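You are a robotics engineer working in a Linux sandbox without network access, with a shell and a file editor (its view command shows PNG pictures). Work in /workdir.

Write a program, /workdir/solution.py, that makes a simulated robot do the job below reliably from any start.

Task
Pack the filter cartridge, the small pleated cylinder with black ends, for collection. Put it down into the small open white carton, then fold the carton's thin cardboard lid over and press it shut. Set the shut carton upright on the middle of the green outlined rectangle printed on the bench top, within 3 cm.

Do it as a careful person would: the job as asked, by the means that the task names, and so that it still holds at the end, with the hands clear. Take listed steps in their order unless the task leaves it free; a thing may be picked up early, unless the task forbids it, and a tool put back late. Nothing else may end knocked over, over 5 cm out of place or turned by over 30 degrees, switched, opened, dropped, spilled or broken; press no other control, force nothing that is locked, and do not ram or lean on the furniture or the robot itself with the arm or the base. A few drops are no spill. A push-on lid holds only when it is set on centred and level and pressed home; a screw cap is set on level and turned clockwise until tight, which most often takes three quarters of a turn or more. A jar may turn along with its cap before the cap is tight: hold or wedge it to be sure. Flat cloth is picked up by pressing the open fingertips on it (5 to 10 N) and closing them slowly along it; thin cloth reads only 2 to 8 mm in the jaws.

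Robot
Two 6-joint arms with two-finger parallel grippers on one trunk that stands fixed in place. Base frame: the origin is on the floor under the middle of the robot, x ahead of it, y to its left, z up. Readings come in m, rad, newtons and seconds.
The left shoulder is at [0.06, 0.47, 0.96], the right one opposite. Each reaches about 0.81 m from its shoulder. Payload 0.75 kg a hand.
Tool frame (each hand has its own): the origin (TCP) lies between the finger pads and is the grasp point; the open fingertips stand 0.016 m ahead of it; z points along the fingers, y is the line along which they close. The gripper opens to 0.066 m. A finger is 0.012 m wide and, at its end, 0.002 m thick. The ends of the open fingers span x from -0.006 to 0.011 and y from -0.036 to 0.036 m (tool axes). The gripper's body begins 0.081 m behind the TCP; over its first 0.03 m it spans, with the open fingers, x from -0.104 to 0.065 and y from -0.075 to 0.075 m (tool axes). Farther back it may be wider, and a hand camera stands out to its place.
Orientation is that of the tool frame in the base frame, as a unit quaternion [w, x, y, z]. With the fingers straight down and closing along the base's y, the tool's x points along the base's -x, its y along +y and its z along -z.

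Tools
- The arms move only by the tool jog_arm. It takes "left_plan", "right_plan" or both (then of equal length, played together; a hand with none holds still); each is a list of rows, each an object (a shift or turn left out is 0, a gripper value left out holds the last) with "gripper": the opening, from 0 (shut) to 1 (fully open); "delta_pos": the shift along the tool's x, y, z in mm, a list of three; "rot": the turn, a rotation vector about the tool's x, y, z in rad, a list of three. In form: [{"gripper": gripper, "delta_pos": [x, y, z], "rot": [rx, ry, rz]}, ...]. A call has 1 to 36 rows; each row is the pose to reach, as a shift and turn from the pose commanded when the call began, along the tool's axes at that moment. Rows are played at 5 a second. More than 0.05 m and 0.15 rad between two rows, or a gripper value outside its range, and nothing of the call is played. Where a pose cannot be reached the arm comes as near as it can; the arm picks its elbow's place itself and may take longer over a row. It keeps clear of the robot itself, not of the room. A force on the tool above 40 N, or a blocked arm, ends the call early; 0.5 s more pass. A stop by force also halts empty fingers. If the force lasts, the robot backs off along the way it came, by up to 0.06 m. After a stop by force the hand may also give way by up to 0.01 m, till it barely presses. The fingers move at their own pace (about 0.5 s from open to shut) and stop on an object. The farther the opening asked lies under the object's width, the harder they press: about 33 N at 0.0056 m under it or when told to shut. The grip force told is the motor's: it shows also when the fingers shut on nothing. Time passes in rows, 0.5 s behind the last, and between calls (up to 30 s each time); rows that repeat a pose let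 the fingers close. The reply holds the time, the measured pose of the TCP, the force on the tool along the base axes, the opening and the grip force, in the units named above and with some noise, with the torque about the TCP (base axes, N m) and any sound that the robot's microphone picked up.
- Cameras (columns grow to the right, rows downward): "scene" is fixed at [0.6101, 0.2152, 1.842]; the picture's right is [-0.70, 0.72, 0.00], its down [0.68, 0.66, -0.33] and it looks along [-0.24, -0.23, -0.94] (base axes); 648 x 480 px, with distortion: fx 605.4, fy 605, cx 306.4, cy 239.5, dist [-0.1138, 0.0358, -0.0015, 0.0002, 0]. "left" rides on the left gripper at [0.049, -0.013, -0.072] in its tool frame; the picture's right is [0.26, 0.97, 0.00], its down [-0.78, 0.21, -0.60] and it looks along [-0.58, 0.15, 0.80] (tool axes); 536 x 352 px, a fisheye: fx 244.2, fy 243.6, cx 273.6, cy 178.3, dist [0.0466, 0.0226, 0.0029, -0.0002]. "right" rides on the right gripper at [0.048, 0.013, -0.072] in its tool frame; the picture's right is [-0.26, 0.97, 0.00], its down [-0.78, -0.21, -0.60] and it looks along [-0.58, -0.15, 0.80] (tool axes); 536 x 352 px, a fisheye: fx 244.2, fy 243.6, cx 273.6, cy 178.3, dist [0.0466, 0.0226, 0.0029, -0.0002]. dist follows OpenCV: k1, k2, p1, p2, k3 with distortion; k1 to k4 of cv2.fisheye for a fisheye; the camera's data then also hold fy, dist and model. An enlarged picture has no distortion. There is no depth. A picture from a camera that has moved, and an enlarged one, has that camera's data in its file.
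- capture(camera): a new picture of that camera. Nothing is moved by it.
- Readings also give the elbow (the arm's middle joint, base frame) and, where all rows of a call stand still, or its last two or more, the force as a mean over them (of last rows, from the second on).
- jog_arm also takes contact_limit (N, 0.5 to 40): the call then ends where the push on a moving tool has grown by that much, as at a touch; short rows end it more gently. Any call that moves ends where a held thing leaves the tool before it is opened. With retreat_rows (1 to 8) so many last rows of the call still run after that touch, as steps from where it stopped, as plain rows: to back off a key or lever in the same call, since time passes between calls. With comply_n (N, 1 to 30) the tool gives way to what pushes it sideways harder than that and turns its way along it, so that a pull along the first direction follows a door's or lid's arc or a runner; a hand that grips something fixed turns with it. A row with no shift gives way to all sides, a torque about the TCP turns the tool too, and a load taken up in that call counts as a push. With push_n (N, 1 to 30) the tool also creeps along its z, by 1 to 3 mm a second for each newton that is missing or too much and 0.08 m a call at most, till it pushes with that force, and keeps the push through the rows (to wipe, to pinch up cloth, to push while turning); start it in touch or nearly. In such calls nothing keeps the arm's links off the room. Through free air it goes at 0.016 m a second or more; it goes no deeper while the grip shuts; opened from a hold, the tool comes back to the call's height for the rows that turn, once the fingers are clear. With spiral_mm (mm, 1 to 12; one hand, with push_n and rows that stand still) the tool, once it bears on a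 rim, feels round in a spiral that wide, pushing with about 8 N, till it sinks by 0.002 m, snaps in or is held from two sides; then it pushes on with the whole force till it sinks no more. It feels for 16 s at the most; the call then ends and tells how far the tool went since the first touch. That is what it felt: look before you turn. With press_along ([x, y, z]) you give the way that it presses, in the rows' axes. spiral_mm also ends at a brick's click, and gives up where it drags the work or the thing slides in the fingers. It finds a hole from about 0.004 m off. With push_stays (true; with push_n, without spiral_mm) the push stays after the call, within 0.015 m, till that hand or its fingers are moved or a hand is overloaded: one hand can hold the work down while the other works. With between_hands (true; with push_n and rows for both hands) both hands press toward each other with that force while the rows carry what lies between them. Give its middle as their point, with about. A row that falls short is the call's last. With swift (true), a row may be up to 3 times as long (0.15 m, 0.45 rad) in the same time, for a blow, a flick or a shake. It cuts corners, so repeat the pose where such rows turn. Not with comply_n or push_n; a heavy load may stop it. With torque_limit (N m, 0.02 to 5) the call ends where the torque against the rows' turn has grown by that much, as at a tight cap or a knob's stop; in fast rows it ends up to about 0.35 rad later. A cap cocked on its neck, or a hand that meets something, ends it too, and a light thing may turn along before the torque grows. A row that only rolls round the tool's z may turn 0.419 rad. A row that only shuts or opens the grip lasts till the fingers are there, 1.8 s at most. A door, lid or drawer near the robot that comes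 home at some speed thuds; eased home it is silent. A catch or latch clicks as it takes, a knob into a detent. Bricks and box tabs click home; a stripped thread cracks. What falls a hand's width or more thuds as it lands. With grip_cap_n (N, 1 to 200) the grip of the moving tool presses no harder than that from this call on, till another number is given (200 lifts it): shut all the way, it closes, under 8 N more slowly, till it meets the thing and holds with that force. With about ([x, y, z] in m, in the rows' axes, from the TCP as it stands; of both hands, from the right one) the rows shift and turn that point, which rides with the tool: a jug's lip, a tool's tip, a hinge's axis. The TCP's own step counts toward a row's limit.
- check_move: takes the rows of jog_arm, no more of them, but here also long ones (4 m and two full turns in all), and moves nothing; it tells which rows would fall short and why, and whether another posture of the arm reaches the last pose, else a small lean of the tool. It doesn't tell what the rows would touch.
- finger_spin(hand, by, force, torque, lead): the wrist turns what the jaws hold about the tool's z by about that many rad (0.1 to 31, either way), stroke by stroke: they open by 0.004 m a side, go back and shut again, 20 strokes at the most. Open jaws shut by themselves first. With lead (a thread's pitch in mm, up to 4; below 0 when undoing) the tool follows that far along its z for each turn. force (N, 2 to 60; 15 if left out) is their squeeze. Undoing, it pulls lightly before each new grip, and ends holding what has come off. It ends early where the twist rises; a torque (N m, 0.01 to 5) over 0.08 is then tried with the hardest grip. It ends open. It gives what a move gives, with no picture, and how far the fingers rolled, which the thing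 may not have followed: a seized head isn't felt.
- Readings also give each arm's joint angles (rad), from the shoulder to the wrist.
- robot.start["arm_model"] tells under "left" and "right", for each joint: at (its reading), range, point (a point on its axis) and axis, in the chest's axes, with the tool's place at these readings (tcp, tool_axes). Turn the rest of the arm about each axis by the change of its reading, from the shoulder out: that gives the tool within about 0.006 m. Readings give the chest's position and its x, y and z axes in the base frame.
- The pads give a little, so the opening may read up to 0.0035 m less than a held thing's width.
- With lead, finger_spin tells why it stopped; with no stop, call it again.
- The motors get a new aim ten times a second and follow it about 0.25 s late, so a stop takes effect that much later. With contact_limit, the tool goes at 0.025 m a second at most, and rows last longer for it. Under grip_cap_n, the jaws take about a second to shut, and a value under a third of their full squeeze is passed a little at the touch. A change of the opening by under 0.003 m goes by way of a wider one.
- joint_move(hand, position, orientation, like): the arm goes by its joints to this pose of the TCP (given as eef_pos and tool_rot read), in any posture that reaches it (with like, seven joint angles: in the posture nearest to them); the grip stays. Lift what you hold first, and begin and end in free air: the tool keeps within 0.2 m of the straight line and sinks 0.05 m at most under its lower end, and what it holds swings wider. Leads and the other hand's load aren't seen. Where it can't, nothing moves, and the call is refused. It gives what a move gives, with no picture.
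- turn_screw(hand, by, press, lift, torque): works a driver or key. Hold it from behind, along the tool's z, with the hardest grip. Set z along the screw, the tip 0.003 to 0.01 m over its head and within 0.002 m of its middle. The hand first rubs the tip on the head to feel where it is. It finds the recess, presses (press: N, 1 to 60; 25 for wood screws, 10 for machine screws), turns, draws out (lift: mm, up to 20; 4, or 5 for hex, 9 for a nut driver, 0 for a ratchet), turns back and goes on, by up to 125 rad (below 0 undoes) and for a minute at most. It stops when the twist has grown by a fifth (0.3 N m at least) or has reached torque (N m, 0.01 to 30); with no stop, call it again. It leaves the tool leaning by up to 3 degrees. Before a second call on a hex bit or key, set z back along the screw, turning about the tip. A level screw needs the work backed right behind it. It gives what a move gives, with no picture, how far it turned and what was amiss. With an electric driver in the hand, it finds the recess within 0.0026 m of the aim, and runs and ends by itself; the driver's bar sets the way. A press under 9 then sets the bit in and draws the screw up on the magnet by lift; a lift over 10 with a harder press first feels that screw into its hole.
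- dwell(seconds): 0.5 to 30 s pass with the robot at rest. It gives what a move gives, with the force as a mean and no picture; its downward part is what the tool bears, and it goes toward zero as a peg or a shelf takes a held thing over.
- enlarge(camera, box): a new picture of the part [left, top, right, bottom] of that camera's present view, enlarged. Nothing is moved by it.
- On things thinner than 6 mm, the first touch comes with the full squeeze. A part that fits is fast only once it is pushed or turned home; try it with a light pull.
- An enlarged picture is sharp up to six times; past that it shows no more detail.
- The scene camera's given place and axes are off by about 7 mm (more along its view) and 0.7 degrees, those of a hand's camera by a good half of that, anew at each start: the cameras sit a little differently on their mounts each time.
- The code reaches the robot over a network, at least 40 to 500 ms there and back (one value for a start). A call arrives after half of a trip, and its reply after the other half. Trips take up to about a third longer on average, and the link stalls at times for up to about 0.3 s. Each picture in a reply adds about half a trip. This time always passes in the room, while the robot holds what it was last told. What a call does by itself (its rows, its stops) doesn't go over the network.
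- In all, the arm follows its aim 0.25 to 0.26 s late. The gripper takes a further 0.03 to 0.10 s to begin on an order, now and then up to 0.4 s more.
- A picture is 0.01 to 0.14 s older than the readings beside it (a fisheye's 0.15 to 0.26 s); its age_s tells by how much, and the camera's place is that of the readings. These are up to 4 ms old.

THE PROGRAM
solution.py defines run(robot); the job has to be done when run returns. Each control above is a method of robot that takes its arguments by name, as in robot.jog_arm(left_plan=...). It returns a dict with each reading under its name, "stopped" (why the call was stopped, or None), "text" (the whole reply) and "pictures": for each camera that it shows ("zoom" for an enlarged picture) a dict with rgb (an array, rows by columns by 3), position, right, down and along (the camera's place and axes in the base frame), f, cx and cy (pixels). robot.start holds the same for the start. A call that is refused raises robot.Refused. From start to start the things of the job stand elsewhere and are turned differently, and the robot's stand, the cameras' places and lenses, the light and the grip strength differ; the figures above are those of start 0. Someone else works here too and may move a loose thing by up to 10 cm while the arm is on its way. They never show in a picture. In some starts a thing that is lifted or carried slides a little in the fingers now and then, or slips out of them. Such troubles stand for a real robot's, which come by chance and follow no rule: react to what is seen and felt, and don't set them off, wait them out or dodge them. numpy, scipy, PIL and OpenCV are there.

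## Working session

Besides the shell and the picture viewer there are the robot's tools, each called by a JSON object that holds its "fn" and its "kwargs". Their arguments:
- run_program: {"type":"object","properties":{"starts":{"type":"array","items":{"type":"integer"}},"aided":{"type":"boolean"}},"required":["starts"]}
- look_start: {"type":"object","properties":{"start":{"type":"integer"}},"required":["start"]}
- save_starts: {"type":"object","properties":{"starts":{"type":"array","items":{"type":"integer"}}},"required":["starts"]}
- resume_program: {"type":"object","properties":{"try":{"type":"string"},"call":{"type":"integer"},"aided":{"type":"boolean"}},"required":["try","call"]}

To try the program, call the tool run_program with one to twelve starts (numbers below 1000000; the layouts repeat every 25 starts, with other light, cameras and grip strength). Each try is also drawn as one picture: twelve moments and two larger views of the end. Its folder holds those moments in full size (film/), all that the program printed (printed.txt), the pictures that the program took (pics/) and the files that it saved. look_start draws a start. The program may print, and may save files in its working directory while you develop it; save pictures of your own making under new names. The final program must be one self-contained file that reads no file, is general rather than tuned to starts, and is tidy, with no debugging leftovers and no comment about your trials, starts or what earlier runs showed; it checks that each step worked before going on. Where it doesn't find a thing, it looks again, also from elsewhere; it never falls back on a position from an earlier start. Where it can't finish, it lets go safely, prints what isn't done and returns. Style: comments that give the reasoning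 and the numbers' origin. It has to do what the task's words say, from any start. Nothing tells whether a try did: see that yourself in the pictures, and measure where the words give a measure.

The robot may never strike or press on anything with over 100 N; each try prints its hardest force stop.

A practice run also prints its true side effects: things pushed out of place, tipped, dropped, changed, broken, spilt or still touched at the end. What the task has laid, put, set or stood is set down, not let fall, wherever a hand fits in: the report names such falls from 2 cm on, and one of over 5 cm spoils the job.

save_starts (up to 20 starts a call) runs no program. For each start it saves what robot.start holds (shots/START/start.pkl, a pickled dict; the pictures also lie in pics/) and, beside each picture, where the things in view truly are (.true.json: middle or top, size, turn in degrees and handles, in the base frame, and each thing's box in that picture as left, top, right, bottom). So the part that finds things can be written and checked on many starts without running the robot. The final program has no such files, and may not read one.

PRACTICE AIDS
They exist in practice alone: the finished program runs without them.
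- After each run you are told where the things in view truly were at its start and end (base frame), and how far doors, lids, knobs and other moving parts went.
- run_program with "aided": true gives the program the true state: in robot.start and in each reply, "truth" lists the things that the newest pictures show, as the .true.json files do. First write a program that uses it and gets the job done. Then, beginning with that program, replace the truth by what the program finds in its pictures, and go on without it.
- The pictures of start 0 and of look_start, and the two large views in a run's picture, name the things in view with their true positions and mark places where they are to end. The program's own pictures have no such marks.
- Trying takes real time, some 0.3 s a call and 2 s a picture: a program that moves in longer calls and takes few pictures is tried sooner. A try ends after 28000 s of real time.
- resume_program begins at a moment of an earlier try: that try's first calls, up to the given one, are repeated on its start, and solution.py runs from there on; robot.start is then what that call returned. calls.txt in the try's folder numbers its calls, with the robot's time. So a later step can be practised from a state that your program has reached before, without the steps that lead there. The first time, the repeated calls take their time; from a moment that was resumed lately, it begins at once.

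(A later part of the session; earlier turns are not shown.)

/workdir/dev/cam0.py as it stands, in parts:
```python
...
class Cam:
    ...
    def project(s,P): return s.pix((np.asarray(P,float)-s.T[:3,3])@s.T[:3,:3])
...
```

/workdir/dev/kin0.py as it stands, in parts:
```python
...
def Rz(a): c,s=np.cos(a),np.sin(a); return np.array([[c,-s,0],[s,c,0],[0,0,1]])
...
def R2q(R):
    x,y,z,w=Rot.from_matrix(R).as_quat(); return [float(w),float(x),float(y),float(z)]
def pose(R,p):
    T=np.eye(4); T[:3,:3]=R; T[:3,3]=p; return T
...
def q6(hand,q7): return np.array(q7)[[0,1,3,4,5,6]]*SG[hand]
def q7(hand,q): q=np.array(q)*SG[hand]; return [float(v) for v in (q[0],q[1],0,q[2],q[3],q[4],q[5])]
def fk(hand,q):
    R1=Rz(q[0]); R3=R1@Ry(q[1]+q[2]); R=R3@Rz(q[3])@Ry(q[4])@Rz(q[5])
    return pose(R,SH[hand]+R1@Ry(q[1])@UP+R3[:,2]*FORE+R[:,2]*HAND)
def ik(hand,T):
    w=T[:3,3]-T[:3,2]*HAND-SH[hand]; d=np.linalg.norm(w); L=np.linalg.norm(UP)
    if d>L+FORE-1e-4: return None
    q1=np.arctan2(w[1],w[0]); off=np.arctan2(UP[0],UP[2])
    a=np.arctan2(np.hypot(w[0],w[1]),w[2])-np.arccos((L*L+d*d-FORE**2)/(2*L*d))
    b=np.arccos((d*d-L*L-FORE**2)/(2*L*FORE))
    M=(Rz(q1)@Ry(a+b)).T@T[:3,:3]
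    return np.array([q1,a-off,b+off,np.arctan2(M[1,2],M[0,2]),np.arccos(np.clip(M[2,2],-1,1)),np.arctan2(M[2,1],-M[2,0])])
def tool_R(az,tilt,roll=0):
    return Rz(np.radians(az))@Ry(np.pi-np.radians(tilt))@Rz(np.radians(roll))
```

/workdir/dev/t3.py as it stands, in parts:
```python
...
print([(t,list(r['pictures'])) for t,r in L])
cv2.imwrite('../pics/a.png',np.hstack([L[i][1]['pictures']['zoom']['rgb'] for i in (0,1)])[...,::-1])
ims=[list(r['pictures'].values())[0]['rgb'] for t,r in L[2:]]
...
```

View /workdir/pics/a.png

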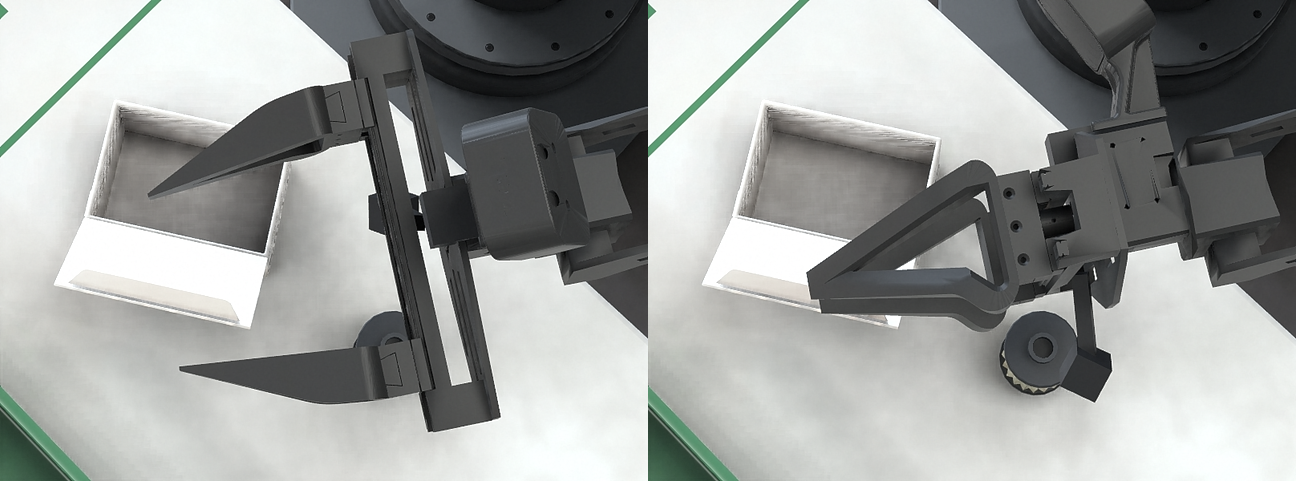

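View /workdir/pics/b.png

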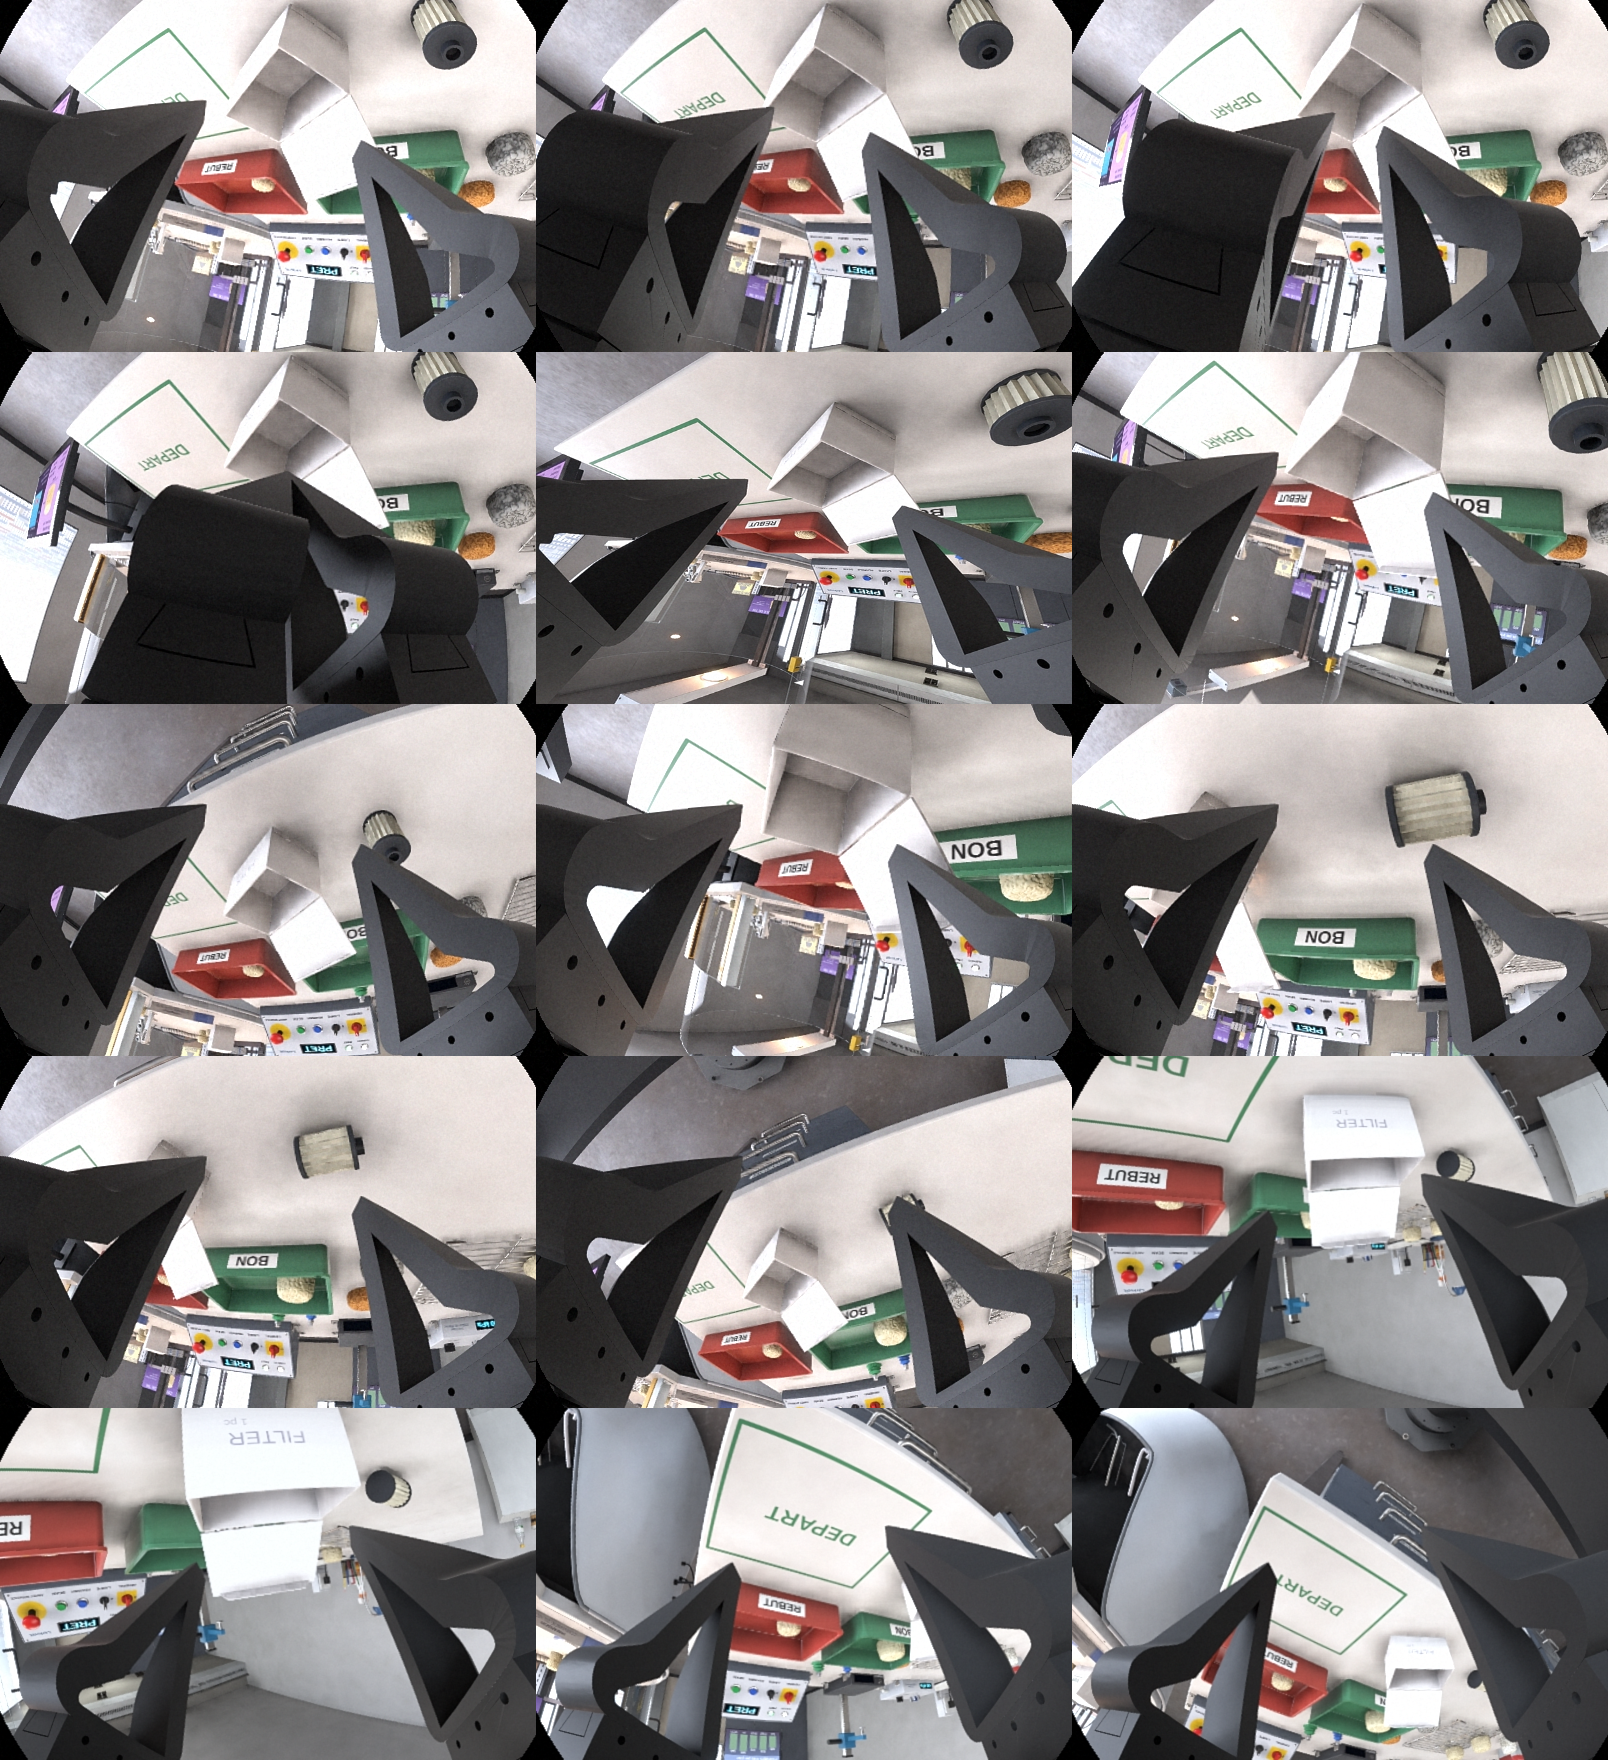

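```bash
cd /workdir/dev; cat > t4.py <<'E'
from kin0 import *
np.set_printoptions(linewidth=200,suppress=True,precision=3)
L=pickle.load(open('../runs/005_start8/log.pkl','rb'))
def jac(h,q):
    T=fk(h,q); J=np.zeros((6,6))
    for j in range(6):
        d=np.zeros(6); d[j]=1e-5; U=fk(h,q+d); J[:3,j]=(U[:3,3]-T[:3,3])/1e-5; J[3:,j]=Rot.from_matrix(U[:3,:3]@T[:3,:3].T).as_rotvec()/1e-5
    return J
for h in L:
    E=np.array([e['q']-e['cmd'] for e in L[h][:-1]]); Tq=np.array([jac(h,e['q']).T@np.r_[e['F'],e['M']] for e in L[h][:-1]])
    D=np.diff([e['cmd'] for e in L[h][:-1]],axis=0)
    for j in range(6):
        k=np.polyfit(E[:,j],Tq[:,j],1); up=E[1:,j][D[:,j]>0.035]; dn=E[1:,j][D[:,j]<-0.035]
        print(h,j,'kp %.0f'%k[0],'zero at %.1f'%(-k[1]/k[0]*1000),'corr %.2f'%np.corrcoef(E[:,j],Tq[:,j])[0,1],'up %.1f+-%.1f dn %.1f+-%.1f'%(up.mean()*1e3,up.std()*1e3,dn.mean()*1e3,dn.std()*1e3))
E
python t4.py
cat > arm0.py <<'E'
LOG=[]; PICS=[]
def between(A,B,u):
    return pose(A[:3,:3]@Rot.from_rotvec(u*Rot.from_matrix(A[:3,:3].T@B[:3,:3]).as_rotvec()).as_matrix(),A[:3,3]+u*(B[:3,3]-A[:3,3]))
def gap(A,B): return np.linalg.norm(A[:3,3]-B[:3,3]),Rot.from_matrix(A[:3,:3].T@B[:3,:3]).magnitude()
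def moved(T,d): T=T.copy(); T[:3,3]+=d; return T
class Arm:
    def __init__(s,robot,hand):
        s.robot=robot; s.hand=hand; s.sag=np.array([0,20,4,0,6,0.])*1e-3; s.fric=np.array([3.5,17,10,5,4,5])*1e-3
        s.way=np.zeros(6); s.read(robot.start); s.cmd=s.T; s.goal=s.T; s.qg=s.q
    def read(s,r):
        s.r=r; s.q=q6(s.hand,r[s.hand+'_joint angles']); s.T=pose(fk(s.hand,s.q)[:3,:3],r[s.hand+'_eef_pos']); s.opening=r[s.hand+'_opening']
    def log(s,tag):
        LOG.append(dict(h=s.hand,tag=tag,cmd=ik(s.hand,s.cmd),q=s.q,way=s.way.copy(),goal=s.goal,T=s.T,r={k:v for k,v in s.r.items() if k not in('pictures','text')}))
        print(s.hand,tag,'t',s.r['t'],'err',np.round((s.T[:3,3]-s.goal[:3,3])*1e3,1),np.round((s.q-s.qg)*1e3).astype(int),'F',s.r[s.hand+'_contact_force'],'op',s.opening,s.r['stopped'] or '',[l for l in s.r['text'].split('\n') if not l.startswith(('t:','left','right','chest'))])
    def swing(s,T):
        q=ik(s.hand,T); s.way=np.sign(q-s.q); c=q-s.sag+s.fric*s.way; s.cmd=fk(s.hand,c)
        s.read(s.robot.joint_move(hand=s.hand,position=s.cmd[:3,3].tolist(),orientation=R2q(s.cmd[:3,:3]),like=q7(s.hand,c))); s.goal=T; s.qg=q; s.log('swing')
    def play(s,cmds,grip=None,**k):
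        for i in range(0,len(cmds),36):
            rows=[]
            for T in cmds[i:i+36]:
                D=np.linalg.inv(s.cmd)@T
                rows.append({'delta_pos':(D[:3,3]*1000).tolist(),'rot':Rot.from_matrix(D[:3,:3]).as_rotvec().tolist()})
                if grip is not None: rows[-1]['gripper']=grip
            s.read(s.robot.jog_arm(**{s.hand+'_plan':rows},**k)); s.cmd=T
            if s.r['stopped']: return
    def go(s,*Ts,step=0.02,tag='go',**k):
        cmds=[]; A=s.goal; q=s.qg
        for B in Ts:
            d,a=gap(A,B); n=max(1,int(np.ceil(max(d/step,a/0.1))))
            for i in range(n):
                qn=ik(s.hand,between(A,B,(i+1)/n)); s.way=np.clip(s.way+(qn-q)/0.002,-1,1); q=qn
                cmds.append(fk(s.hand,q-s.sag+s.fric*s.way))
            A=B
        s.goal=A; s.qg=q; s.play(cmds,**k); s.log(tag)
    def settle(s,n=3):
        for _ in range(n):
            e=s.qg-s.q; d,a=gap(s.T,s.goal)
            if d<0.0015 and a<0.02: break
            big=np.abs(e)>np.array([1.5,1.5,2,5,4,8])*1e-3
            same=big&(e*s.way>0); back=big&~same
            s.sag=s.sag-np.where(big,e,0)*np.where(same,0.9,0.5); s.way=np.where(big,np.sign(e),s.way)
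            s.play([fk(s.hand,s.qg-s.sag+s.fric*s.way)]); s.log('settle')
    def grip(s,w,**k):
        s.play([s.cmd]*3,grip=min(1,w/0.066),**k); s.log('grip')
def snap(robot,tag,cam,P=None,half=70):
    if P is None: r=robot.capture(camera=cam); p=r['pictures'][cam]
    else:
        u,v=Cam(robot.start['pictures']['scene']).project(P)
        r=robot.enlarge(camera=cam,box=[int(u-half*1.35),int(v-half),int(u+half*1.35),int(v+half)]); p=r['pictures']['zoom']
    PICS.append((tag,cam,r))
    tr={t['name']+('_top' if 'top' in t else ''):t for t in r.get('truth',[])}
    print('  SNAP',tag,[(k[-10:],t.get('centre'),t.get('yaw'),t.get('tilt'),t.get('now')) for k,t in tr.items() if ('carton' in k or 'filter' in k) and 'top' not in k])
    return tr
E
cat > e4.py <<'E'
def run(robot):
  try: body(robot)
  finally: pickle.dump((LOG,PICS),open('log.pkl','wb'))
def carton(tr):
    t=tr['small white carton']; return pose(Rz(np.radians(t['yaw'])),t['centre'][:2]+[0.93])
def body(robot):
    L,R=Arm(robot,'left'),Arm(robot,'right')
    tr={t['name']+('_top' if 'top' in t else ''):t for t in robot.start['truth']}
    C=carton(tr); c=np.array(tr['filter cartridge']['centre']); P=C[:3,3]+[0,0,.06]
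    azc=np.degrees(np.arctan2(C[1,1],C[0,1]))
    G=pose(tool_R(-44,10),[c[0],c[1],0.976])
    L.swing(moved(G,[0,0,0.1])); L.go(moved(G,[0,0,0.04])); L.settle(); snap(robot,'hover','left')
    L.go(G,step=0.008); L.settle(); snap(robot,'at','left'); L.grip(0); snap(robot,'held','left')
    I=pose(tool_R(azc,10),C[:3,3]+[0,0,0.05])
    L.go(moved(G,[0,0,0.08]),moved(I,[0,0,0.075])); L.settle(); snap(robot,'over','left'); snap(robot,'over','scene',P)
    L.go(moved(I,[0,0,-0.003]),step=0.008); snap(robot,'in','left'); L.grip(0.044); L.go(moved(I,[0,0,0.08]),step=0.01); snap(robot,'out','left')
    L.swing(pose(tool_R(0,0),[0.3,0.47,1.16]))
    C=carton(snap(robot,'filled','scene',P))
    def fold(a,r=0.05,off=0.004):
        a=np.radians(a); tip=np.array([0,0.0305-r*np.cos(a)+off*np.sin(a),0.062+r*np.sin(a)+off*np.cos(a)])
        Rr=tool_R(180,52); return C@pose(Rr,tip-0.016*Rr[:,2])
    F=fold(150,off=0.012)
    R.grip(0); R.swing(moved(F,[-0.02,-0.03,0.05])); R.go(F); R.settle(); snap(robot,'behind','right'); snap(robot,'behind','scene',P)
    for a0,a1 in ((150,110),(110,70),(70,30),(30,10),(10,0)):
        R.go(*[fold(a) for a in np.linspace(a0,a1,5)[1:]],step=0.01,tag='fold%d'%a1); snap(robot,'f%d'%a1,'scene',P)
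        if a1==30:
            R.go(fold(70),step=0.01); snap(robot,'spring','scene',P); R.go(fold(30),step=0.01)
    for d in (0.008,0.016,0.026):
        R.go(moved(fold(0),[0,0,-d]),step=0.003,tag='press'); snap(robot,'p','scene',P)
    snap(robot,'pressed','right')
    R.go(moved(fold(0),[0,0,0.03]),step=0.01); R.grip(0.066); C=carton(snap(robot,'lifted','scene',P)); snap(robot,'lifted','right')
E
cat kin0.py cam0.py arm0.py e4.py > ../solution.py
```

```text
left 0 kp 56 zero at 1.3 corr 0.38 up -2.8+-1.6 dn 4.2+-1.5
left 1 kp 73 zero at 13.6 corr 0.51 up 2.8+-2.9 dn 36.9+-1.2
left 2 kp 409 zero at 5.2 corr 0.74 up -3.6+-3.0 dn 13.4+-2.5
left 3 kp 12 zero at -0.4 corr 0.27 up -6.1+-3.1 dn 1.3+-2.1
left 4 kp 153 zero at 4.8 corr 0.30 up 3.5+-2.4 dn 9.7+-3.5
left 5 kp 5 zero at 1.1 corr 0.39 up -1.1+-3.2 dn 6.2+-3.0
right 0 kp 63 zero at -1.1 corr 0.43 up -2.9+-1.1 dn 4.5+-1.9
right 1 kp 75 zero at 11.5 corr 0.56 up 1.8+-1.9 dn 36.2+-1.7
right 2 kp 275 zero at 3.2 corr 0.63 up -2.5+-3.9 dn 11.2+-1.9
right 3 kp 11 zero at -0.2 corr 0.25 up -4.8+-3.6 dn 3.4+-2.9
right 4 kp 150 zero at 2.3 corr 0.34 up 0.6+-2.4 dn 8.1+-3.1
right 5 kp 3 zero at 0.3 corr 0.29 up -4.9+-3.9 dn 3.0+-2.6
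```

{"fn": "run_program", "kwargs": {"starts": [17], "aided": true}}

```text
start 17: the program ran to its end; ended at 59 s after 55 calls; force stops 0; side effects: none; picture: runs/007_start17/film.png
truly, at the start (base frame, m): filter cartridge middle [0.328, 0.209, 0.955], turned 32.0 degrees; small white carton top [0.419, 0.134, 0.934], turned -113.0 degrees; small white carton lid middle [0.465, 0.115, 1.016], turned to 130.0 degrees (shut 0.0, open 150.0); small white carton middle [0.419, 0.134, 0.96], turned -113.0 degrees; green pick-up mark top [0.365, -0.165, 0.93], turned -90.0 degrees; ash grey dummy cheese middle [0.527, 0.265, 0.947], turned -90.0 degrees; round dummy cheese middle [0.567, 0.135, 0.954], turned -90.0 degrees; pass tray middle [0.557, 0.09, 0.955], turned -90.0 degrees; flat orange dummy cheese middle [0.657, 0.25, 0.944], turned -90.0 degrees; top right drawer middle [0.429, 0.005, 0.798], slid to 0.0 (shut 0.0, open 0.38); undersized dummy cheese middle [0.557, -0.11, 0.947], turned -90.0 degrees
truly, at the end (base frame, m): filter cartridge middle [0.329, 0.235, 0.959], turned 35.0 degrees; small white carton top [0.321, 0.238, 0.934], turned -134.0 degrees; small white carton lid middle [0.362, 0.199, 1.008], turned to 150.0 degrees (shut 0.0, open 150.0); small white carton middle [0.321, 0.238, 0.96], turned -134.0 degrees; green pick-up mark top [0.365, -0.165, 0.93], turned -90.0 degrees; round dummy cheese middle [0.567, 0.135, 0.954], turned -90.0 degrees; pass tray middle [0.557, 0.09, 0.955], turned -90.0 degrees; ash grey dummy cheese middle [0.527, 0.265, 0.947], turned -90.0 degrees; flat orange dummy cheese middle [0.657, 0.25, 0.944], turned -90.0 degrees; undersized dummy cheese middle [0.557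, -0.11, 0.947], turned -90.0 degrees; round dummy cheese middle [0.542, 0.54, 0.963], turned -90.0 degrees; reject tray middle [0.557, -0.15, 0.955], turned -90.0 degrees; wire rack middle [0.592, 0.47, 0.936], turned -89.0 degrees; suction cup middle [0.76, 0.14, 0.949], turned -90.0 degrees; suction cup middle [0.78, 0.06, 0.949], turned -90.0 degrees; round dummy cheese middle [0.642, 0.535, 0.962], turned -60.0 degrees
truly, parts that move: small white carton lid turns from 0 (shut) to 150 (open) degrees: 130 at the start, 130 to 150 on the way, 150 at the end; top right drawer slides from 0 (shut) to 380 (open) mm: 0 at the start, 0 to 0 on the way, 0 at the end; second right drawer slides from 0 (shut) to 380 (open) mm: 0 at the start, 0 to 0 on the way, 0 at the end
008], None, None, 149.6), ('ite carton', [0.33, 0.223, 0.96], -125.0, 0, None)]
right go t 43.4 err [-0.4  0.3  1.2] [-2 -1  1 10  2 -6] F [-19.3, -25.8, -8.7] op 0.0  []
  SNAP spring [(' cartridge', [0.339, 0.222, 0.959], 41.0, 0, None), ('carton lid', [0.377, 0.19, 1.008], None, None, 149.6), ('ite carton', [0.33, 0.223, 0.96], -125.0, 0, None)]
right go t 45.4 err [ 0.3  0.9 -7.5] [ 1 12 -2 -1  0 -3] F [18.9, 28.0, 4.3] op 0.0  []
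right fold10 t 46.9 err [-0.3  0.5 -7. ] [ 0  8  2  3 -1 -2] F [15.7, 25.0, 2.9] op 0.0  []
  SNAP f10 [(' cartridge', [0.339, 0.222, 0.959], 41.0, 0, None), ('carton lid', [0.377, 0.19, 1.008], None, None, 149.6), ('ite carton', [0.33, 0.223, 0.96], -125.0, 0, None)]
right fold0 t 48.8 err [-1.2  0.4 -8.2] [  1   6  14  11 -13  -9] F [12.0, 16.9, 4.3] op 0.0  []
  SNAP f0 [(' cartridge', [0.339, 0.222, 0.959], 41.0, 0, None), ('carton lid', [0.377, 0.19, 1.008], None, None, 149.6), ('ite carton', [0.33, 0.223, 0.96], -125.0, 0, None)]
right press t 50.5 err [-2.2  0.4 -4.6] [ 3  2  6  4 -2  0] F [5.7, 9.1, 5.7] op 0.0  []
  SNAP p [(' cartridge', [0.339, 0.222, 0.959], 41.0, 0, None), ('carton lid', [0.377, 0.19, 1.008], None, None, 149.6), ('ite carton', [0.33, 0.223, 0.96], -125.0, 0, None)]
right press t 52.2 err [-2.   0.3 -0.9] [ 3 -3  5  1 -1  3] F [4.3, 6.6, 5.8] op 0.0  []
  SNAP p [(' cartridge', [0.339, 0.222, 0.959], 41.0, 0, None), ('carton lid', [0.377, 0.19, 1.008], None, None, 149.6), ('ite carton', [0.33, 0.223, 0.96], -125.0, 0, None)]
right press t 54.1 err [-2.2  0.8  1. ] [ 3 -2  1  4  0  0] F [3.7, 5.7, 7.0] op 0.0  []
  SNAP p [(' cartridge', [0.339, 0.222, 0.959], 41.0, 0, None), ('carton lid', [0.377, 0.19, 1.008], None, None, 149.6), ('ite carton', [0.33, 0.223, 0.96], -125.0, 0, None)]
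  SNAP pressed [(' cartridge', [0.339, 0.222, 0.959], 41.0, 0, None), ('carton lid', [0.377, 0.19, 1.008], None, None, 149.6), ('ite carton', [0.33, 0.223, 0.96], -125.0, 0, None)]
right go t 56.7 err [-1.9  1.7 -7.3] [ 3  9  2  3 -1 -2] F [-0.8, -2.1, -8.7] op 0.0  []
right grip t 58.4 err [-1.1  1.3 -5.3] [ 4  7 -2 -6  3 13] F [-0.9, -2.7, -9.4] op 0.066  []
  SNAP lifted [(' cartridge', [0.329, 0.235, 0.959], 35.0, 0, None), ('carton lid', [0.362, 0.199, 1.008], None, None, 150.0), ('ite carton', [0.321, 0.238, 0.96], -134.0, 0, None)]
  SNAP lifted [(' cartridge', [0.329, 0.235, 0.959], 35.0, 0, None), ('carton lid', [0.362, 0.199, 1.008], None, None, 150.0), ('ite carton', [0.321, 0.238, 0.96], -134.0, 0, None)]
```

```bash
cd /workdir/dev; head -42 ../runs/007_start17/printed.txt | cut -c1-210; cat > mont.py <<'E'
import sys,pickle,cv2,numpy as np,glob
run=glob.glob('../runs/%03d_*'%int(sys.argv[1]))[0]
L,P=pickle.load(open(run+'/log.pkl','rb'))[:2]
idx=eval(sys.argv[2]) if len(sys.argv)>2 else range(len(P)); cols=int(sys.argv[3]) if len(sys.argv)>3 else 4
W,H=400,280
ims=[]
for i in idx:
    if i>=len(P): break
    t,c,r=P[i]; im=list(r['pictures'].values())[0]['rgb']; k=min(W/im.shape[1],H/im.shape[0]); im=cv2.resize(im,None,fx=k,fy=k,interpolation=cv2.INTER_AREA)
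    o=np.zeros((H,W,3),np.uint8); o[:min(H,im.shape[0]),:min(W,im.shape[1])]=im[:H,:W]; cv2.putText(o,f'{i} {t} {c}',(4,16),0,0.5,(255,0,255),1,16); ims.append(o)
while len(ims)%cols: ims.append(ims[0]*0)
cv2.imwrite('../pics/a.png',np.vstack([np.hstack(ims[i:i+cols]) for i in range(0,len(ims),cols)])[...,::-1])
E
python mont.py 7 "range(12)"
```

```text
left swing t 1.5 err [0.6 0.6 0.1] [ 0  0  1  4  1 -2] F [10.9, -12.7, 6.5] op 0.066  []
left go t 3.0 err [0.9 1.4 0.9] [ 2 -5  3  6 -4  7] F [0.8, -1.9, 7.2] op 0.066  []
left settle t 3.9 err [ 0.7 -3.  -1.3] [ 0  6 -2 -8 -9  5] F [-6.1, 7.6, -2.0] op 0.066  []
left settle t 4.8 err [-0.5  0.6 -2.5] [-4  2  7  6 -6  5] F [12.0, -10.5, 1.8] op 0.066  []
left settle t 5.8 err [0.4 0.4 1. ] [ 5 -1 -2 -8  3  8] F [1.7, -2.7, -7.4] op 0.066  []
  SNAP hover [(' cartridge', [0.328, 0.209, 0.955], 32.0, 0, None), ('carton lid', [0.465, 0.115, 1.016], None, None, 130.0), ('ite carton', [0.419, 0.134, 0.96], -113.0, 0, None)]
left go t 8.1 err [-1.5  1.9  1.4] [  5  -8   6 -10   4  10] F [0.9, -0.9, 6.4] op 0.066  []
left settle t 9.0 err [ 1.7 -1.   0.3] [ 0  4 -6  6 -1 -9] F [-7.6, 9.0, -1.0] op 0.066  []
left settle t 10.0 err [-1.4 -1.1 -1.3] [-4  2  2 -1 -3 -2] F [12.2, -11.0, 0.9] op 0.066  []
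left settle t 11.0 err [ 1.3 -0.7  1.3] [ 3  0 -5 -3 -3  5] F [0.4, -1.1, -7.8] op 0.066  []
  SNAP at [(' cartridge', [0.328, 0.209, 0.955], 32.0, 0, None), ('carton lid', [0.465, 0.115, 1.016], None, None, 130.0), ('ite carton', [0.419, 0.134, 0.96], -113.0, 0, None)]
left grip t 13.3 err [ 2.1 -1.4  3.2] [ 5 -1 -6 -8 -3  7] F [2.2, -2.5, -0.8] op 0.033  []
  SNAP held [(' cartridge', [0.331, 0.212, 0.956], 32.0, 1, None), ('carton lid', [0.465, 0.115, 1.016], None, None, 130.0), ('ite carton', [0.419, 0.134, 0.96], -113.0, 0, None)]
left go t 16.6 err [ 0.1  0.1 -0.3] [ 1  2 -2 -3  1  5] F [-13.9, 14.6, -9.3] op 0.033  []
  SNAP over [(' cartridge', [0.421, 0.137, 1.032], 53.0, 1, None), ('carton lid', [0.465, 0.115, 1.016], None, None, 130.0), ('ite carton', [0.419, 0.134, 0.96], -113.0, 0, None)]
  SNAP over [(' cartridge', [0.421, 0.137, 1.032], 53.0, 1, None), ('carton lid', [0.465, 0.115, 1.016], None, None, 130.0), ('ite carton', [0.419, 0.134, 0.96], -113.0, 0, None)]
left go t 20.0 err [ 0.8 -0.5  4.7] [  0  -2 -11   3   9  -4] F [6.1, -6.1, 19.4] op 0.033  []
  SNAP in [(' cartridge', [0.421, 0.137, 0.959], 53.0, 2, None), ('carton lid', [0.466, 0.114, 1.016], None, None, 130.0), ('ite carton', [0.419, 0.134, 0.96], -113.0, 0, None)]
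left grip t 21.9 err [ 1.2 -0.5 -2.8] [ 0 10 -6  3  4 -4] F [1.6, -0.6, 5.0] op 0.044  []
left go t 24.4 err [-1.3 -0.7 -2. ] [-2  0  5 -3 -1  2] F [-13.5, 14.9, -9.7] op 0.044  []
  SNAP out [(' cartridge', [0.422, 0.139, 0.959], 53.0, 0, None), ('carton lid', [0.466, 0.116, 1.016], None, None, 130.0), ('ite carton', [0.42, 0.135, 0.96], -113.0, 0, None)]
left swing t 26.6 err [-1.7 -0.6  2.8] [ 3 -7 -3 -7  1  7] F [11.6, -1.2, 8.4] op 0.044  []
  SNAP filled [(' cartridge', [0.422, 0.139, 0.959], 53.0, 0, None), ('carton lid', [0.466, 0.116, 1.016], None, None, 130.0), ('ite carton', [0.42, 0.135, 0.96], -113.0, 0, None)]
right grip t 28.6 err [0.2 0.2 0.2] [ 2  0 -2 -2  0  0] F [0.1, -0.1, -2.6] op 0.0  []
right swing t 30.8 err [-0.3  0.4 -3.4] [ 1  4  5  1 -1 -1] F [-17.3, -20.5, -5.6] op 0.0  []
right go t 32.3 err [-0.7 -1.1 -3.3] [ 1 -5 17 -2 -7 -4] F [-20.1, -24.2, -4.9] op 0.0  []
right settle t 33.3 err [ 1.   1.3 -0.2] [  3   7 -12  -9   3   6] F [-22.3, -25.2, -6.9] op 0.0  []
right settle t 34.2 err [ 1.5 -0.3 -1.1] [ -3   9 -12   3  10   4] F [18.8, 20.6, 3.6] op 0.0  []
right settle t 35.3 err [-1.2  1.6 -3.1] [ 3  7 -7  1  7 13] F [22.3, 23.6, 5.0] op 0.0  []
  SNAP behind [(' cartridge', [0.39, 0.173, 0.959], 57.0, 0, None), ('carton lid', [0.436, 0.154, 1.008], None, None, 149.7), ('ite carton', [0.381, 0.171, 0.96], -108.0, 0, None)]
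  SNAP behind [(' cartridge', [0.39, 0.173, 0.959], 57.0, 0, None), ('carton lid', [0.436, 0.154, 1.008], None, None, 149.7), ('ite carton', [0.381, 0.171, 0.96], -108.0, 0, None)]
right fold110 t 37.8 err [-1.1  1.  -9.7] [ 2  7 11  6 -4 -5] F [23.1, 28.1, 5.3] op 0.0  []
  SNAP f110 [(' cartridge', [0.39, 0.173, 0.959], 57.0, 0, None), ('carton lid', [0.436, 0.154, 1.008], None, None, 149.7), ('ite carton', [0.381, 0.171, 0.96], -108.0, 0, None)]
right fold70 t 39.6 err [-0.7  0.5 -6.9] [ 0  6  8  3 -4 -6] F [21.8, 29.0, 6.1] op 0.0  []
  SNAP f70 [(' cartridge', [0.373, 0.186, 0.959], 53.0, 0, None), ('carton lid', [0.416, 0.163, 1.008], None, None, 150.0), ('ite carton', [0.363, 0.186, 0.96], -113.0, 0, None)]
right fold30 t 41.5 err [ 0.1  0.9 -7.2] [ 1 12 -2 -1  0 -5] F [18.0, 27.9, 4.2] op 0.0  []
  SNAP f30 [(' cartridge', [0.339, 0.222, 0.959], 41.0, 0, None), ('carton lid', [0.377, 0.19, 1.008], None, None, 149.6), ('ite carton', [0.33, 0.223, 0.96], -125.0, 0, None)]
right go t 43.4 err [-0.4  0.3  1.2] [-2 -1  1 10  2 -6] F [-19.3, -25.8, -8.7] op 0.0  []
  SNAP spring [(' cartridge', [0.339, 0.222, 0.959], 41.0, 0, None), ('carton lid', [0.377, 0.19, 1.008], None, None, 149.6), ('ite carton', [0.33, 0.223, 0.96], -125.0, 0, None)]
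right go t 45.4 err [ 0.3  0.9 -7.5] [ 1 12 -2 -1  0 -3] F [18.9, 28.0, 4.3] op 0.0  []
right fold10 t 46.9 err [-0.3  0.5 -7. ] [ 0  8  2  3 -1 -2] F [15.7, 25.0, 2.9] op 0.0  []
  SNAP f10 [(' cartridge', [0.339, 0.222, 0.959], 41.0, 0, None), ('carton lid', [0.377, 0.19, 1.008], None, None, 149.6), ('ite carton', [0.33, 0.223, 0.96], -125.0, 0, None)]
```

View /workdir/pics/a.png

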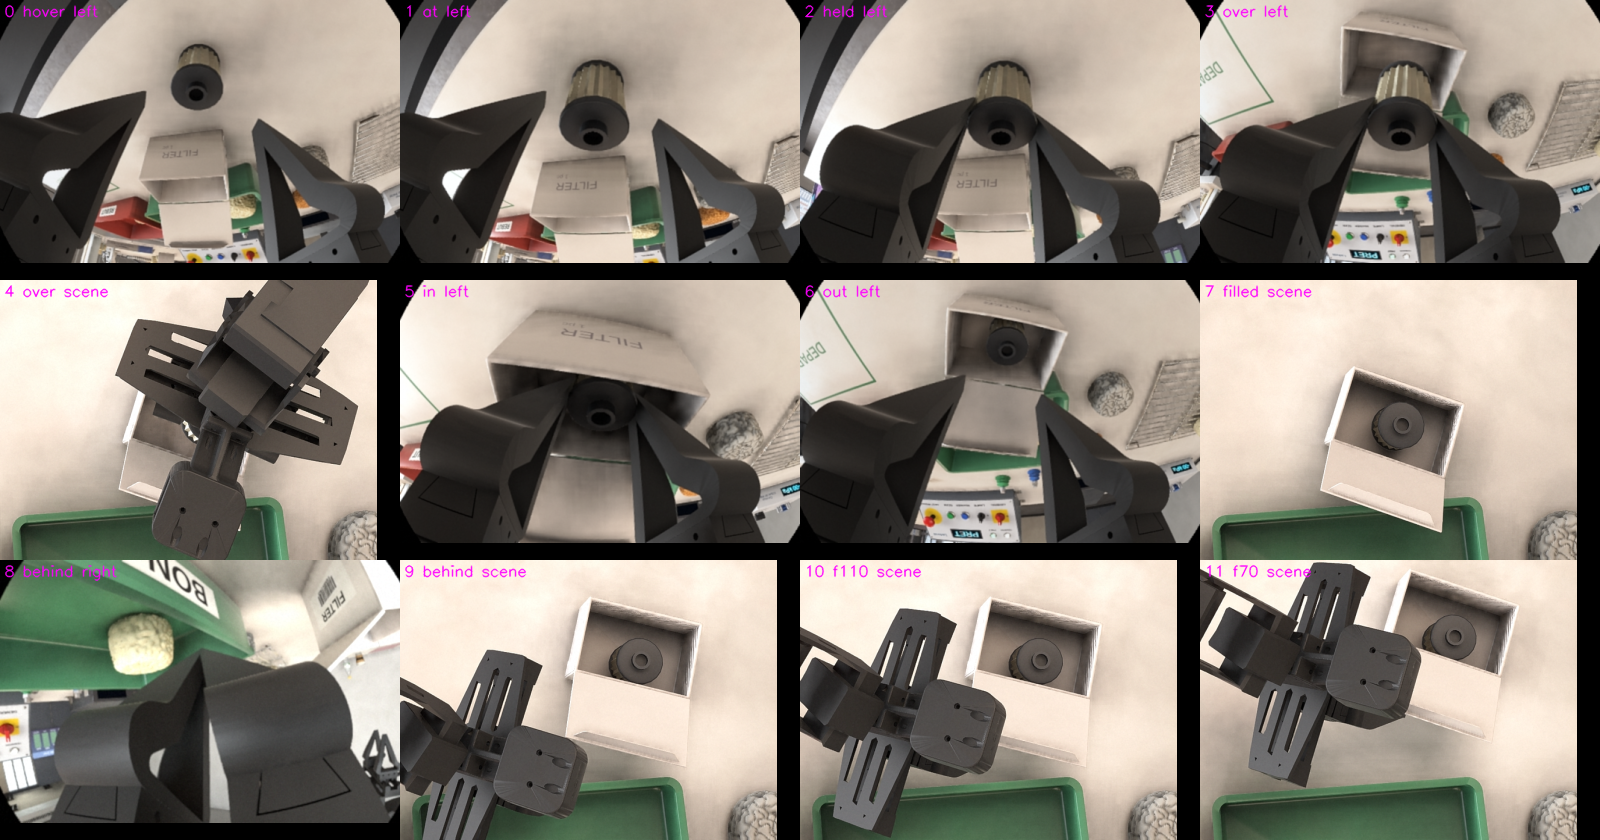

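```bash
cd /workdir/dev; sed -n 18,28p ../runs/007_start17/calls.txt; python - <<'E'
s=open('arm0.py').read()
s=s.replace("""            s.sag=s.sag-np.where(big,e,0)*np.where(same,0.9,0.5); s.way=np.where(big,np.sign(e),s.way)
            s.play([fk(s.hand,s.qg-s.sag+s.fric*s.way)]); s.log('settle')""","""            c0=s.qg-s.sag+s.fric*s.way
            s.sag=s.sag-np.where(same,e,0)*0.6; s.way=np.where(big,np.sign(e),s.way)*np.where(back,0.8,1)
            c1=s.qg-s.sag+s.fric*s.way
            s.play([fk(s.hand,c0+(c1-c0)*u) for u in (0.5,0.8,1)]); s.log('settle')""").replace("d<0.0015","d<0.002")
open('arm0.py','w').write(s)
E
cat > e5.py <<'E'
def run(robot):
  try: body(robot)
  finally: pickle.dump((LOG,PICS),open('log.pkl','wb'))
def carton(tr):
    t=tr['small white carton']; return pose(Rz(np.radians(t['yaw'])),t['centre'][:2]+[0.93])
SC=pickle.loads(%r)
def body(robot):
    robot.start['pictures']['scene']=SC
    L,R=Arm(robot,'left'),Arm(robot,'right')
    P=np.array([0.42,0.135,0.99])
    C=carton(snap(robot,'filled','scene',P))
    def fold(a,r=0.05,off=0.0):
        off+=np.interp(a,[0,50,90,130],[0.002,0.003,0.008,0.014])
        a=np.radians(a); tip=np.array([0,0.0305-r*np.cos(a)+off*np.sin(a),0.062+r*np.sin(a)+off*np.cos(a)])
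        Rr=tool_R(180,52); return C@pose(Rr,tip-0.016*Rr[:,2])
    F=fold(130); B=moved(F,C[:3,1]*0.035)
    R.grip(0); R.swing(moved(B,[-0.02,-0.03,0.05])); R.go(B); snap(robot,'behind','right'); snap(robot,'behind','scene',P)
    for a0,a1 in ((130,110),(110,70),(70,30),(30,10),(10,0)):
        R.go(*[fold(a) for a in np.linspace(a0,a1,5)],step=0.01,tag='fold%%d'%%a1); snap(robot,'f%%d'%%a1,'scene',P)
        if a1==30:
            R.go(*[fold(a,off=0.01) for a in (50,70,90)],step=0.01); snap(robot,'spring','scene',P); R.go(fold(90),fold(70),fold(50),fold(30),step=0.01)
    for d in (0.008,0.016,0.026):
        R.go(moved(fold(0),[0,0,-d]),step=0.003,tag='press'); snap(robot,'p','scene',P)
    snap(robot,'pressed','right')
    R.go(moved(fold(0),[0,0,0.03]),step=0.01); R.grip(0.066); C=carton(snap(robot,'lifted','scene',P)); snap(robot,'lifted','right')
E
python - <<'E'
import pickle
p=pickle.load(open('../shots/17/start.pkl','rb'))['pictures']['scene']; p['rgb']=None
open('e5x.py','w').write(open('e5.py').read()%pickle.dumps(p))
E
cat kin0.py cam0.py arm0.py e5x.py > ../solution.py
```

```text
18 20.2 s capture
19 21.9 s jog_arm
20 24.4 s jog_arm
21 24.6 s capture
22 26.6 s joint_move
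23 26.8 s enlarge
24 28.6 s jog_arm
25 30.8 s joint_move
26 32.3 s jog_arm
27 33.3 s jog_arm
28 34.2 s jog_arm
```

{"fn": "resume_program", "kwargs": {"try": "007_start17", "call": 23, "aided": true}}

```text
start 17: the program ran to its end; ended at 61 s after 30 calls; force stops 0; side effects: none; picture: runs/008_start17/film.png
truly, at the start (base frame, m): filter cartridge middle [0.328, 0.209, 0.955], turned 32.0 degrees; small white carton top [0.419, 0.134, 0.934], turned -113.0 degrees; small white carton lid middle [0.465, 0.115, 1.016], turned to 130.0 degrees (shut 0.0, open 150.0); small white carton middle [0.419, 0.134, 0.96], turned -113.0 degrees; green pick-up mark top [0.365, -0.165, 0.93], turned -90.0 degrees; ash grey dummy cheese middle [0.527, 0.265, 0.947], turned -90.0 degrees; round dummy cheese middle [0.567, 0.135, 0.954], turned -90.0 degrees; pass tray middle [0.557, 0.09, 0.955], turned -90.0 degrees; flat orange dummy cheese middle [0.657, 0.25, 0.944], turned -90.0 degrees; top right drawer middle [0.429, 0.005, 0.798], slid to 0.0 (shut 0.0, open 0.38); undersized dummy cheese middle [0.557, -0.11, 0.947], turned -90.0 degrees
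truly, at the end (base frame, m): filter cartridge middle [0.343, 0.214, 0.959], turned 9.0 degrees; small white carton top [0.335, 0.221, 0.934], turned -161.0 degrees; small white carton lid middle [0.352, 0.174, 1.017], turned to 127.7 degrees (shut 0.0, open 150.0); small white carton middle [0.335, 0.221, 0.96], turned -161.0 degrees; green pick-up mark top [0.365, -0.165, 0.93], turned -90.0 degrees; round dummy cheese middle [0.567, 0.135, 0.954], turned -90.0 degrees; pass tray middle [0.557, 0.09, 0.955], turned -90.0 degrees; ash grey dummy cheese middle [0.527, 0.265, 0.947], turned -90.0 degrees; top right drawer middle [0.429, 0.005, 0.798], slid to 0.0 (shut 0.0, open 0.38); flat orange dummy cheese middle [0.657, 0.25, 0.944], turned -90.0 degrees; undersized dummy cheese middle [0.557, -0.11, 0.947], turned -90.0 degrees; round dummy cheese middle [0.542, 0.54, 0.963], turned -90.0 degrees; reject tray middle [0.557, -0.15, 0.955], turned -90.0 degrees; wire rack middle [0.592, 0.47, 0.936], turned -89.0 degrees; tall white dummy cheese middle [0.517, 0.69, 0.959], turned -90.0 degrees; suction cup middle [0.76, 0.14, 0.949], turned -90.0 degrees
truly, parts that move: small white carton lid turns from 0 (shut) to 150 (open) degrees: 130 at the start, 127.7 to 132.1 on the way, 127.7 at the end; top right drawer slides from 0 (shut) to 380 (open) mm: 0 at the start, 0 to 0 on the way, 0 at the end; second right drawer slides from 0 (shut) to 380 (open) mm: 0 at the start, 0 to 0 on the way, 0 at the end
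on', [0.352, 0.199, 0.96], -143.0, 0, None)]
right go t 43.5 err [ 1.1  0.9 -3.9] [-2 11 -9  1  3 -3] F [-21.4, -25.9, -8.9] op 0.0  []
  SNAP spring [(' cartridge', [0.358, 0.198, 0.959], 23.0, 0, None), ('carton lid', [0.383, 0.158, 1.016], None, None, 132.1), ('ite carton', [0.352, 0.199, 0.96], -143.0, 0, None)]
right go t 46.2 err [  0.4   0.2 -12.8] [ 0 15  5 -4 -2 -3] F [19.7, 28.5, 4.3] op 0.0  []
right fold10 t 47.9 err [  0.    0.7 -12.4] [ 1 15  8 -6 -7 -1] F [17.2, 25.9, 2.2] op 0.0  []
  SNAP f10 [(' cartridge', [0.355, 0.202, 0.959], 20.0, 0, None), ('carton lid', [0.376, 0.162, 1.016], None, None, 132.1), ('ite carton', [0.348, 0.205, 0.96], -147.0, 0, None)]
right fold0 t 50.0 err [ -0.8   1.2 -10.9] [  3  12  11   0 -14   1] F [7.1, 12.4, 4.9] op 0.0  []
  SNAP f0 [(' cartridge', [0.354, 0.202, 0.959], 20.0, 0, None), ('carton lid', [0.376, 0.162, 1.016], None, None, 132.1), ('ite carton', [0.348, 0.205, 0.96], -147.0, 0, None)]
right press t 51.7 err [-1.9  1.1 -7.9] [ 3  8  7  5 -4 -6] F [4.0, 6.4, 6.0] op 0.0  []
  SNAP p [(' cartridge', [0.354, 0.202, 0.959], 20.0, 0, None), ('carton lid', [0.375, 0.162, 1.016], None, None, 132.1), ('ite carton', [0.348, 0.205, 0.96], -147.0, 0, None)]
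right press t 53.4 err [-2.1  0.9 -5.6] [  3   5   7   8  -8 -11] F [3.7, 5.9, 6.7] op 0.0  []
  SNAP p [(' cartridge', [0.354, 0.202, 0.959], 20.0, 0, None), ('carton lid', [0.375, 0.162, 1.016], None, None, 132.1), ('ite carton', [0.348, 0.205, 0.96], -147.0, 0, None)]
right press t 55.3 err [-2.5  0.7 -4.1] [  3   2   9   6  -9 -10] F [3.6, 5.2, 7.0] op 0.0  []
  SNAP p [(' cartridge', [0.354, 0.202, 0.959], 20.0, 0, None), ('carton lid', [0.375, 0.162, 1.016], None, None, 132.1), ('ite carton', [0.348, 0.205, 0.96], -147.0, 0, None)]
  SNAP pressed [(' cartridge', [0.354, 0.202, 0.959], 20.0, 0, None), ('carton lid', [0.375, 0.162, 1.016], None, None, 132.1), ('ite carton', [0.348, 0.205, 0.96], -147.0, 0, None)]
right go t 58.1 err [ -1.7   1.2 -11.7] [ 3 11 12  2 -8 -6] F [-1.0, -1.8, -9.5] op 0.0  []
right grip t 59.8 err [-1.   0.9 -8.5] [ 3  9  7 -4 -4  7] F [-0.4, -1.0, -7.5] op 0.066  []
  SNAP lifted [(' cartridge', [0.343, 0.214, 0.959], 9.0, 0, None), ('carton lid', [0.352, 0.174, 1.017], None, None, 127.7), ('ite carton', [0.335, 0.221, 0.96], -161.0, 0, None)]
  SNAP lifted [(' cartridge', [0.343, 0.214, 0.959], 9.0, 0, None), ('carton lid', [0.352, 0.174, 1.017], None, None, 127.7), ('ite carton', [0.335, 0.221, 0.96], -161.0, 0, None)]
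```

```bash
cd /workdir/dev; head -16 ../runs/008_start17/printed.txt | cut -c1-210; python mont.py 8 "[0,1,2,3,4,5,6,14]"
```

```text
  SNAP filled [(' cartridge', [0.422, 0.139, 0.959], 53.0, 0, None), ('carton lid', [0.466, 0.116, 1.016], None, None, 130.0), ('ite carton', [0.42, 0.135, 0.96], -113.0, 0, None)]
right grip t 29.0 err [0.3 0.  0.1] [ 0  0  0  0 -1  0] F [-0.8, -0.5, -1.6] op 0.0  []
right swing t 31.1 err [-0.4  0.5 -3.6] [ 2  2  6 -1 -1 -4] F [-21.2, -19.1, -8.8] op 0.0  []
right go t 32.6 err [-1.2 -0.6 -3.6] [  4 -15  37  -4 -21   2] F [-24.9, -25.7, -8.6] op 0.0  []
  SNAP behind [(' cartridge', [0.422, 0.139, 0.959], 53.0, 0, None), ('carton lid', [0.466, 0.116, 1.016], None, None, 130.0), ('ite carton', [0.42, 0.135, 0.96], -113.0, 0, None)]
  SNAP behind [(' cartridge', [0.422, 0.139, 0.959], 53.0, 0, None), ('carton lid', [0.466, 0.116, 1.016], None, None, 130.0), ('ite carton', [0.42, 0.135, 0.96], -113.0, 0, None)]
right fold110 t 35.6 err [  0.5   1.4 -13.5] [ 1 17  6 -3 -5 -4] F [13.3, 16.4, -0.8] op 0.0  []
  SNAP f110 [(' cartridge', [0.4, 0.155, 0.961], 46.0, 2, None), ('carton lid', [0.438, 0.129, 1.02], None, None, 128.5), ('ite carton', [0.397, 0.152, 0.962], -120.0, 2, None)]
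right fold70 t 38.5 err [  1.2   0.5 -13.3] [-1 14  7  1 -4 -4] F [22.6, 28.7, 6.9] op 0.0  []
  SNAP f70 [(' cartridge', [0.378, 0.177, 0.959], 32.0, 0, None), ('carton lid', [0.41, 0.14, 1.017], None, None, 128.4), ('ite carton', [0.374, 0.175, 0.96], -134.0, 0, None)]
right fold30 t 40.6 err [  1.7   0.6 -12.4] [ 0 20 -3 -4  2 -1] F [19.0, 28.1, 4.0] op 0.0  []
  SNAP f30 [(' cartridge', [0.358, 0.198, 0.959], 23.0, 0, None), ('carton lid', [0.383, 0.158, 1.016], None, None, 132.1), ('ite carton', [0.352, 0.199, 0.96], -143.0, 0, None)]
right go t 43.5 err [ 1.1  0.9 -3.9] [-2 11 -9  1  3 -3] F [-21.4, -25.9, -8.9] op 0.0  []
  SNAP spring [(' cartridge', [0.358, 0.198, 0.959], 23.0, 0, None), ('carton lid', [0.383, 0.158, 1.016], None, None, 132.1), ('ite carton', [0.352, 0.199, 0.96], -143.0, 0, None)]
right go t 46.2 err [  0.4   0.2 -12.8] [ 0 15  5 -4 -2 -3] F [19.7, 28.5, 4.3] op 0.0  []
right fold10 t 47.9 err [  0.    0.7 -12.4] [ 1 15  8 -6 -7 -1] F [17.2, 25.9, 2.2] op 0.0  []
```

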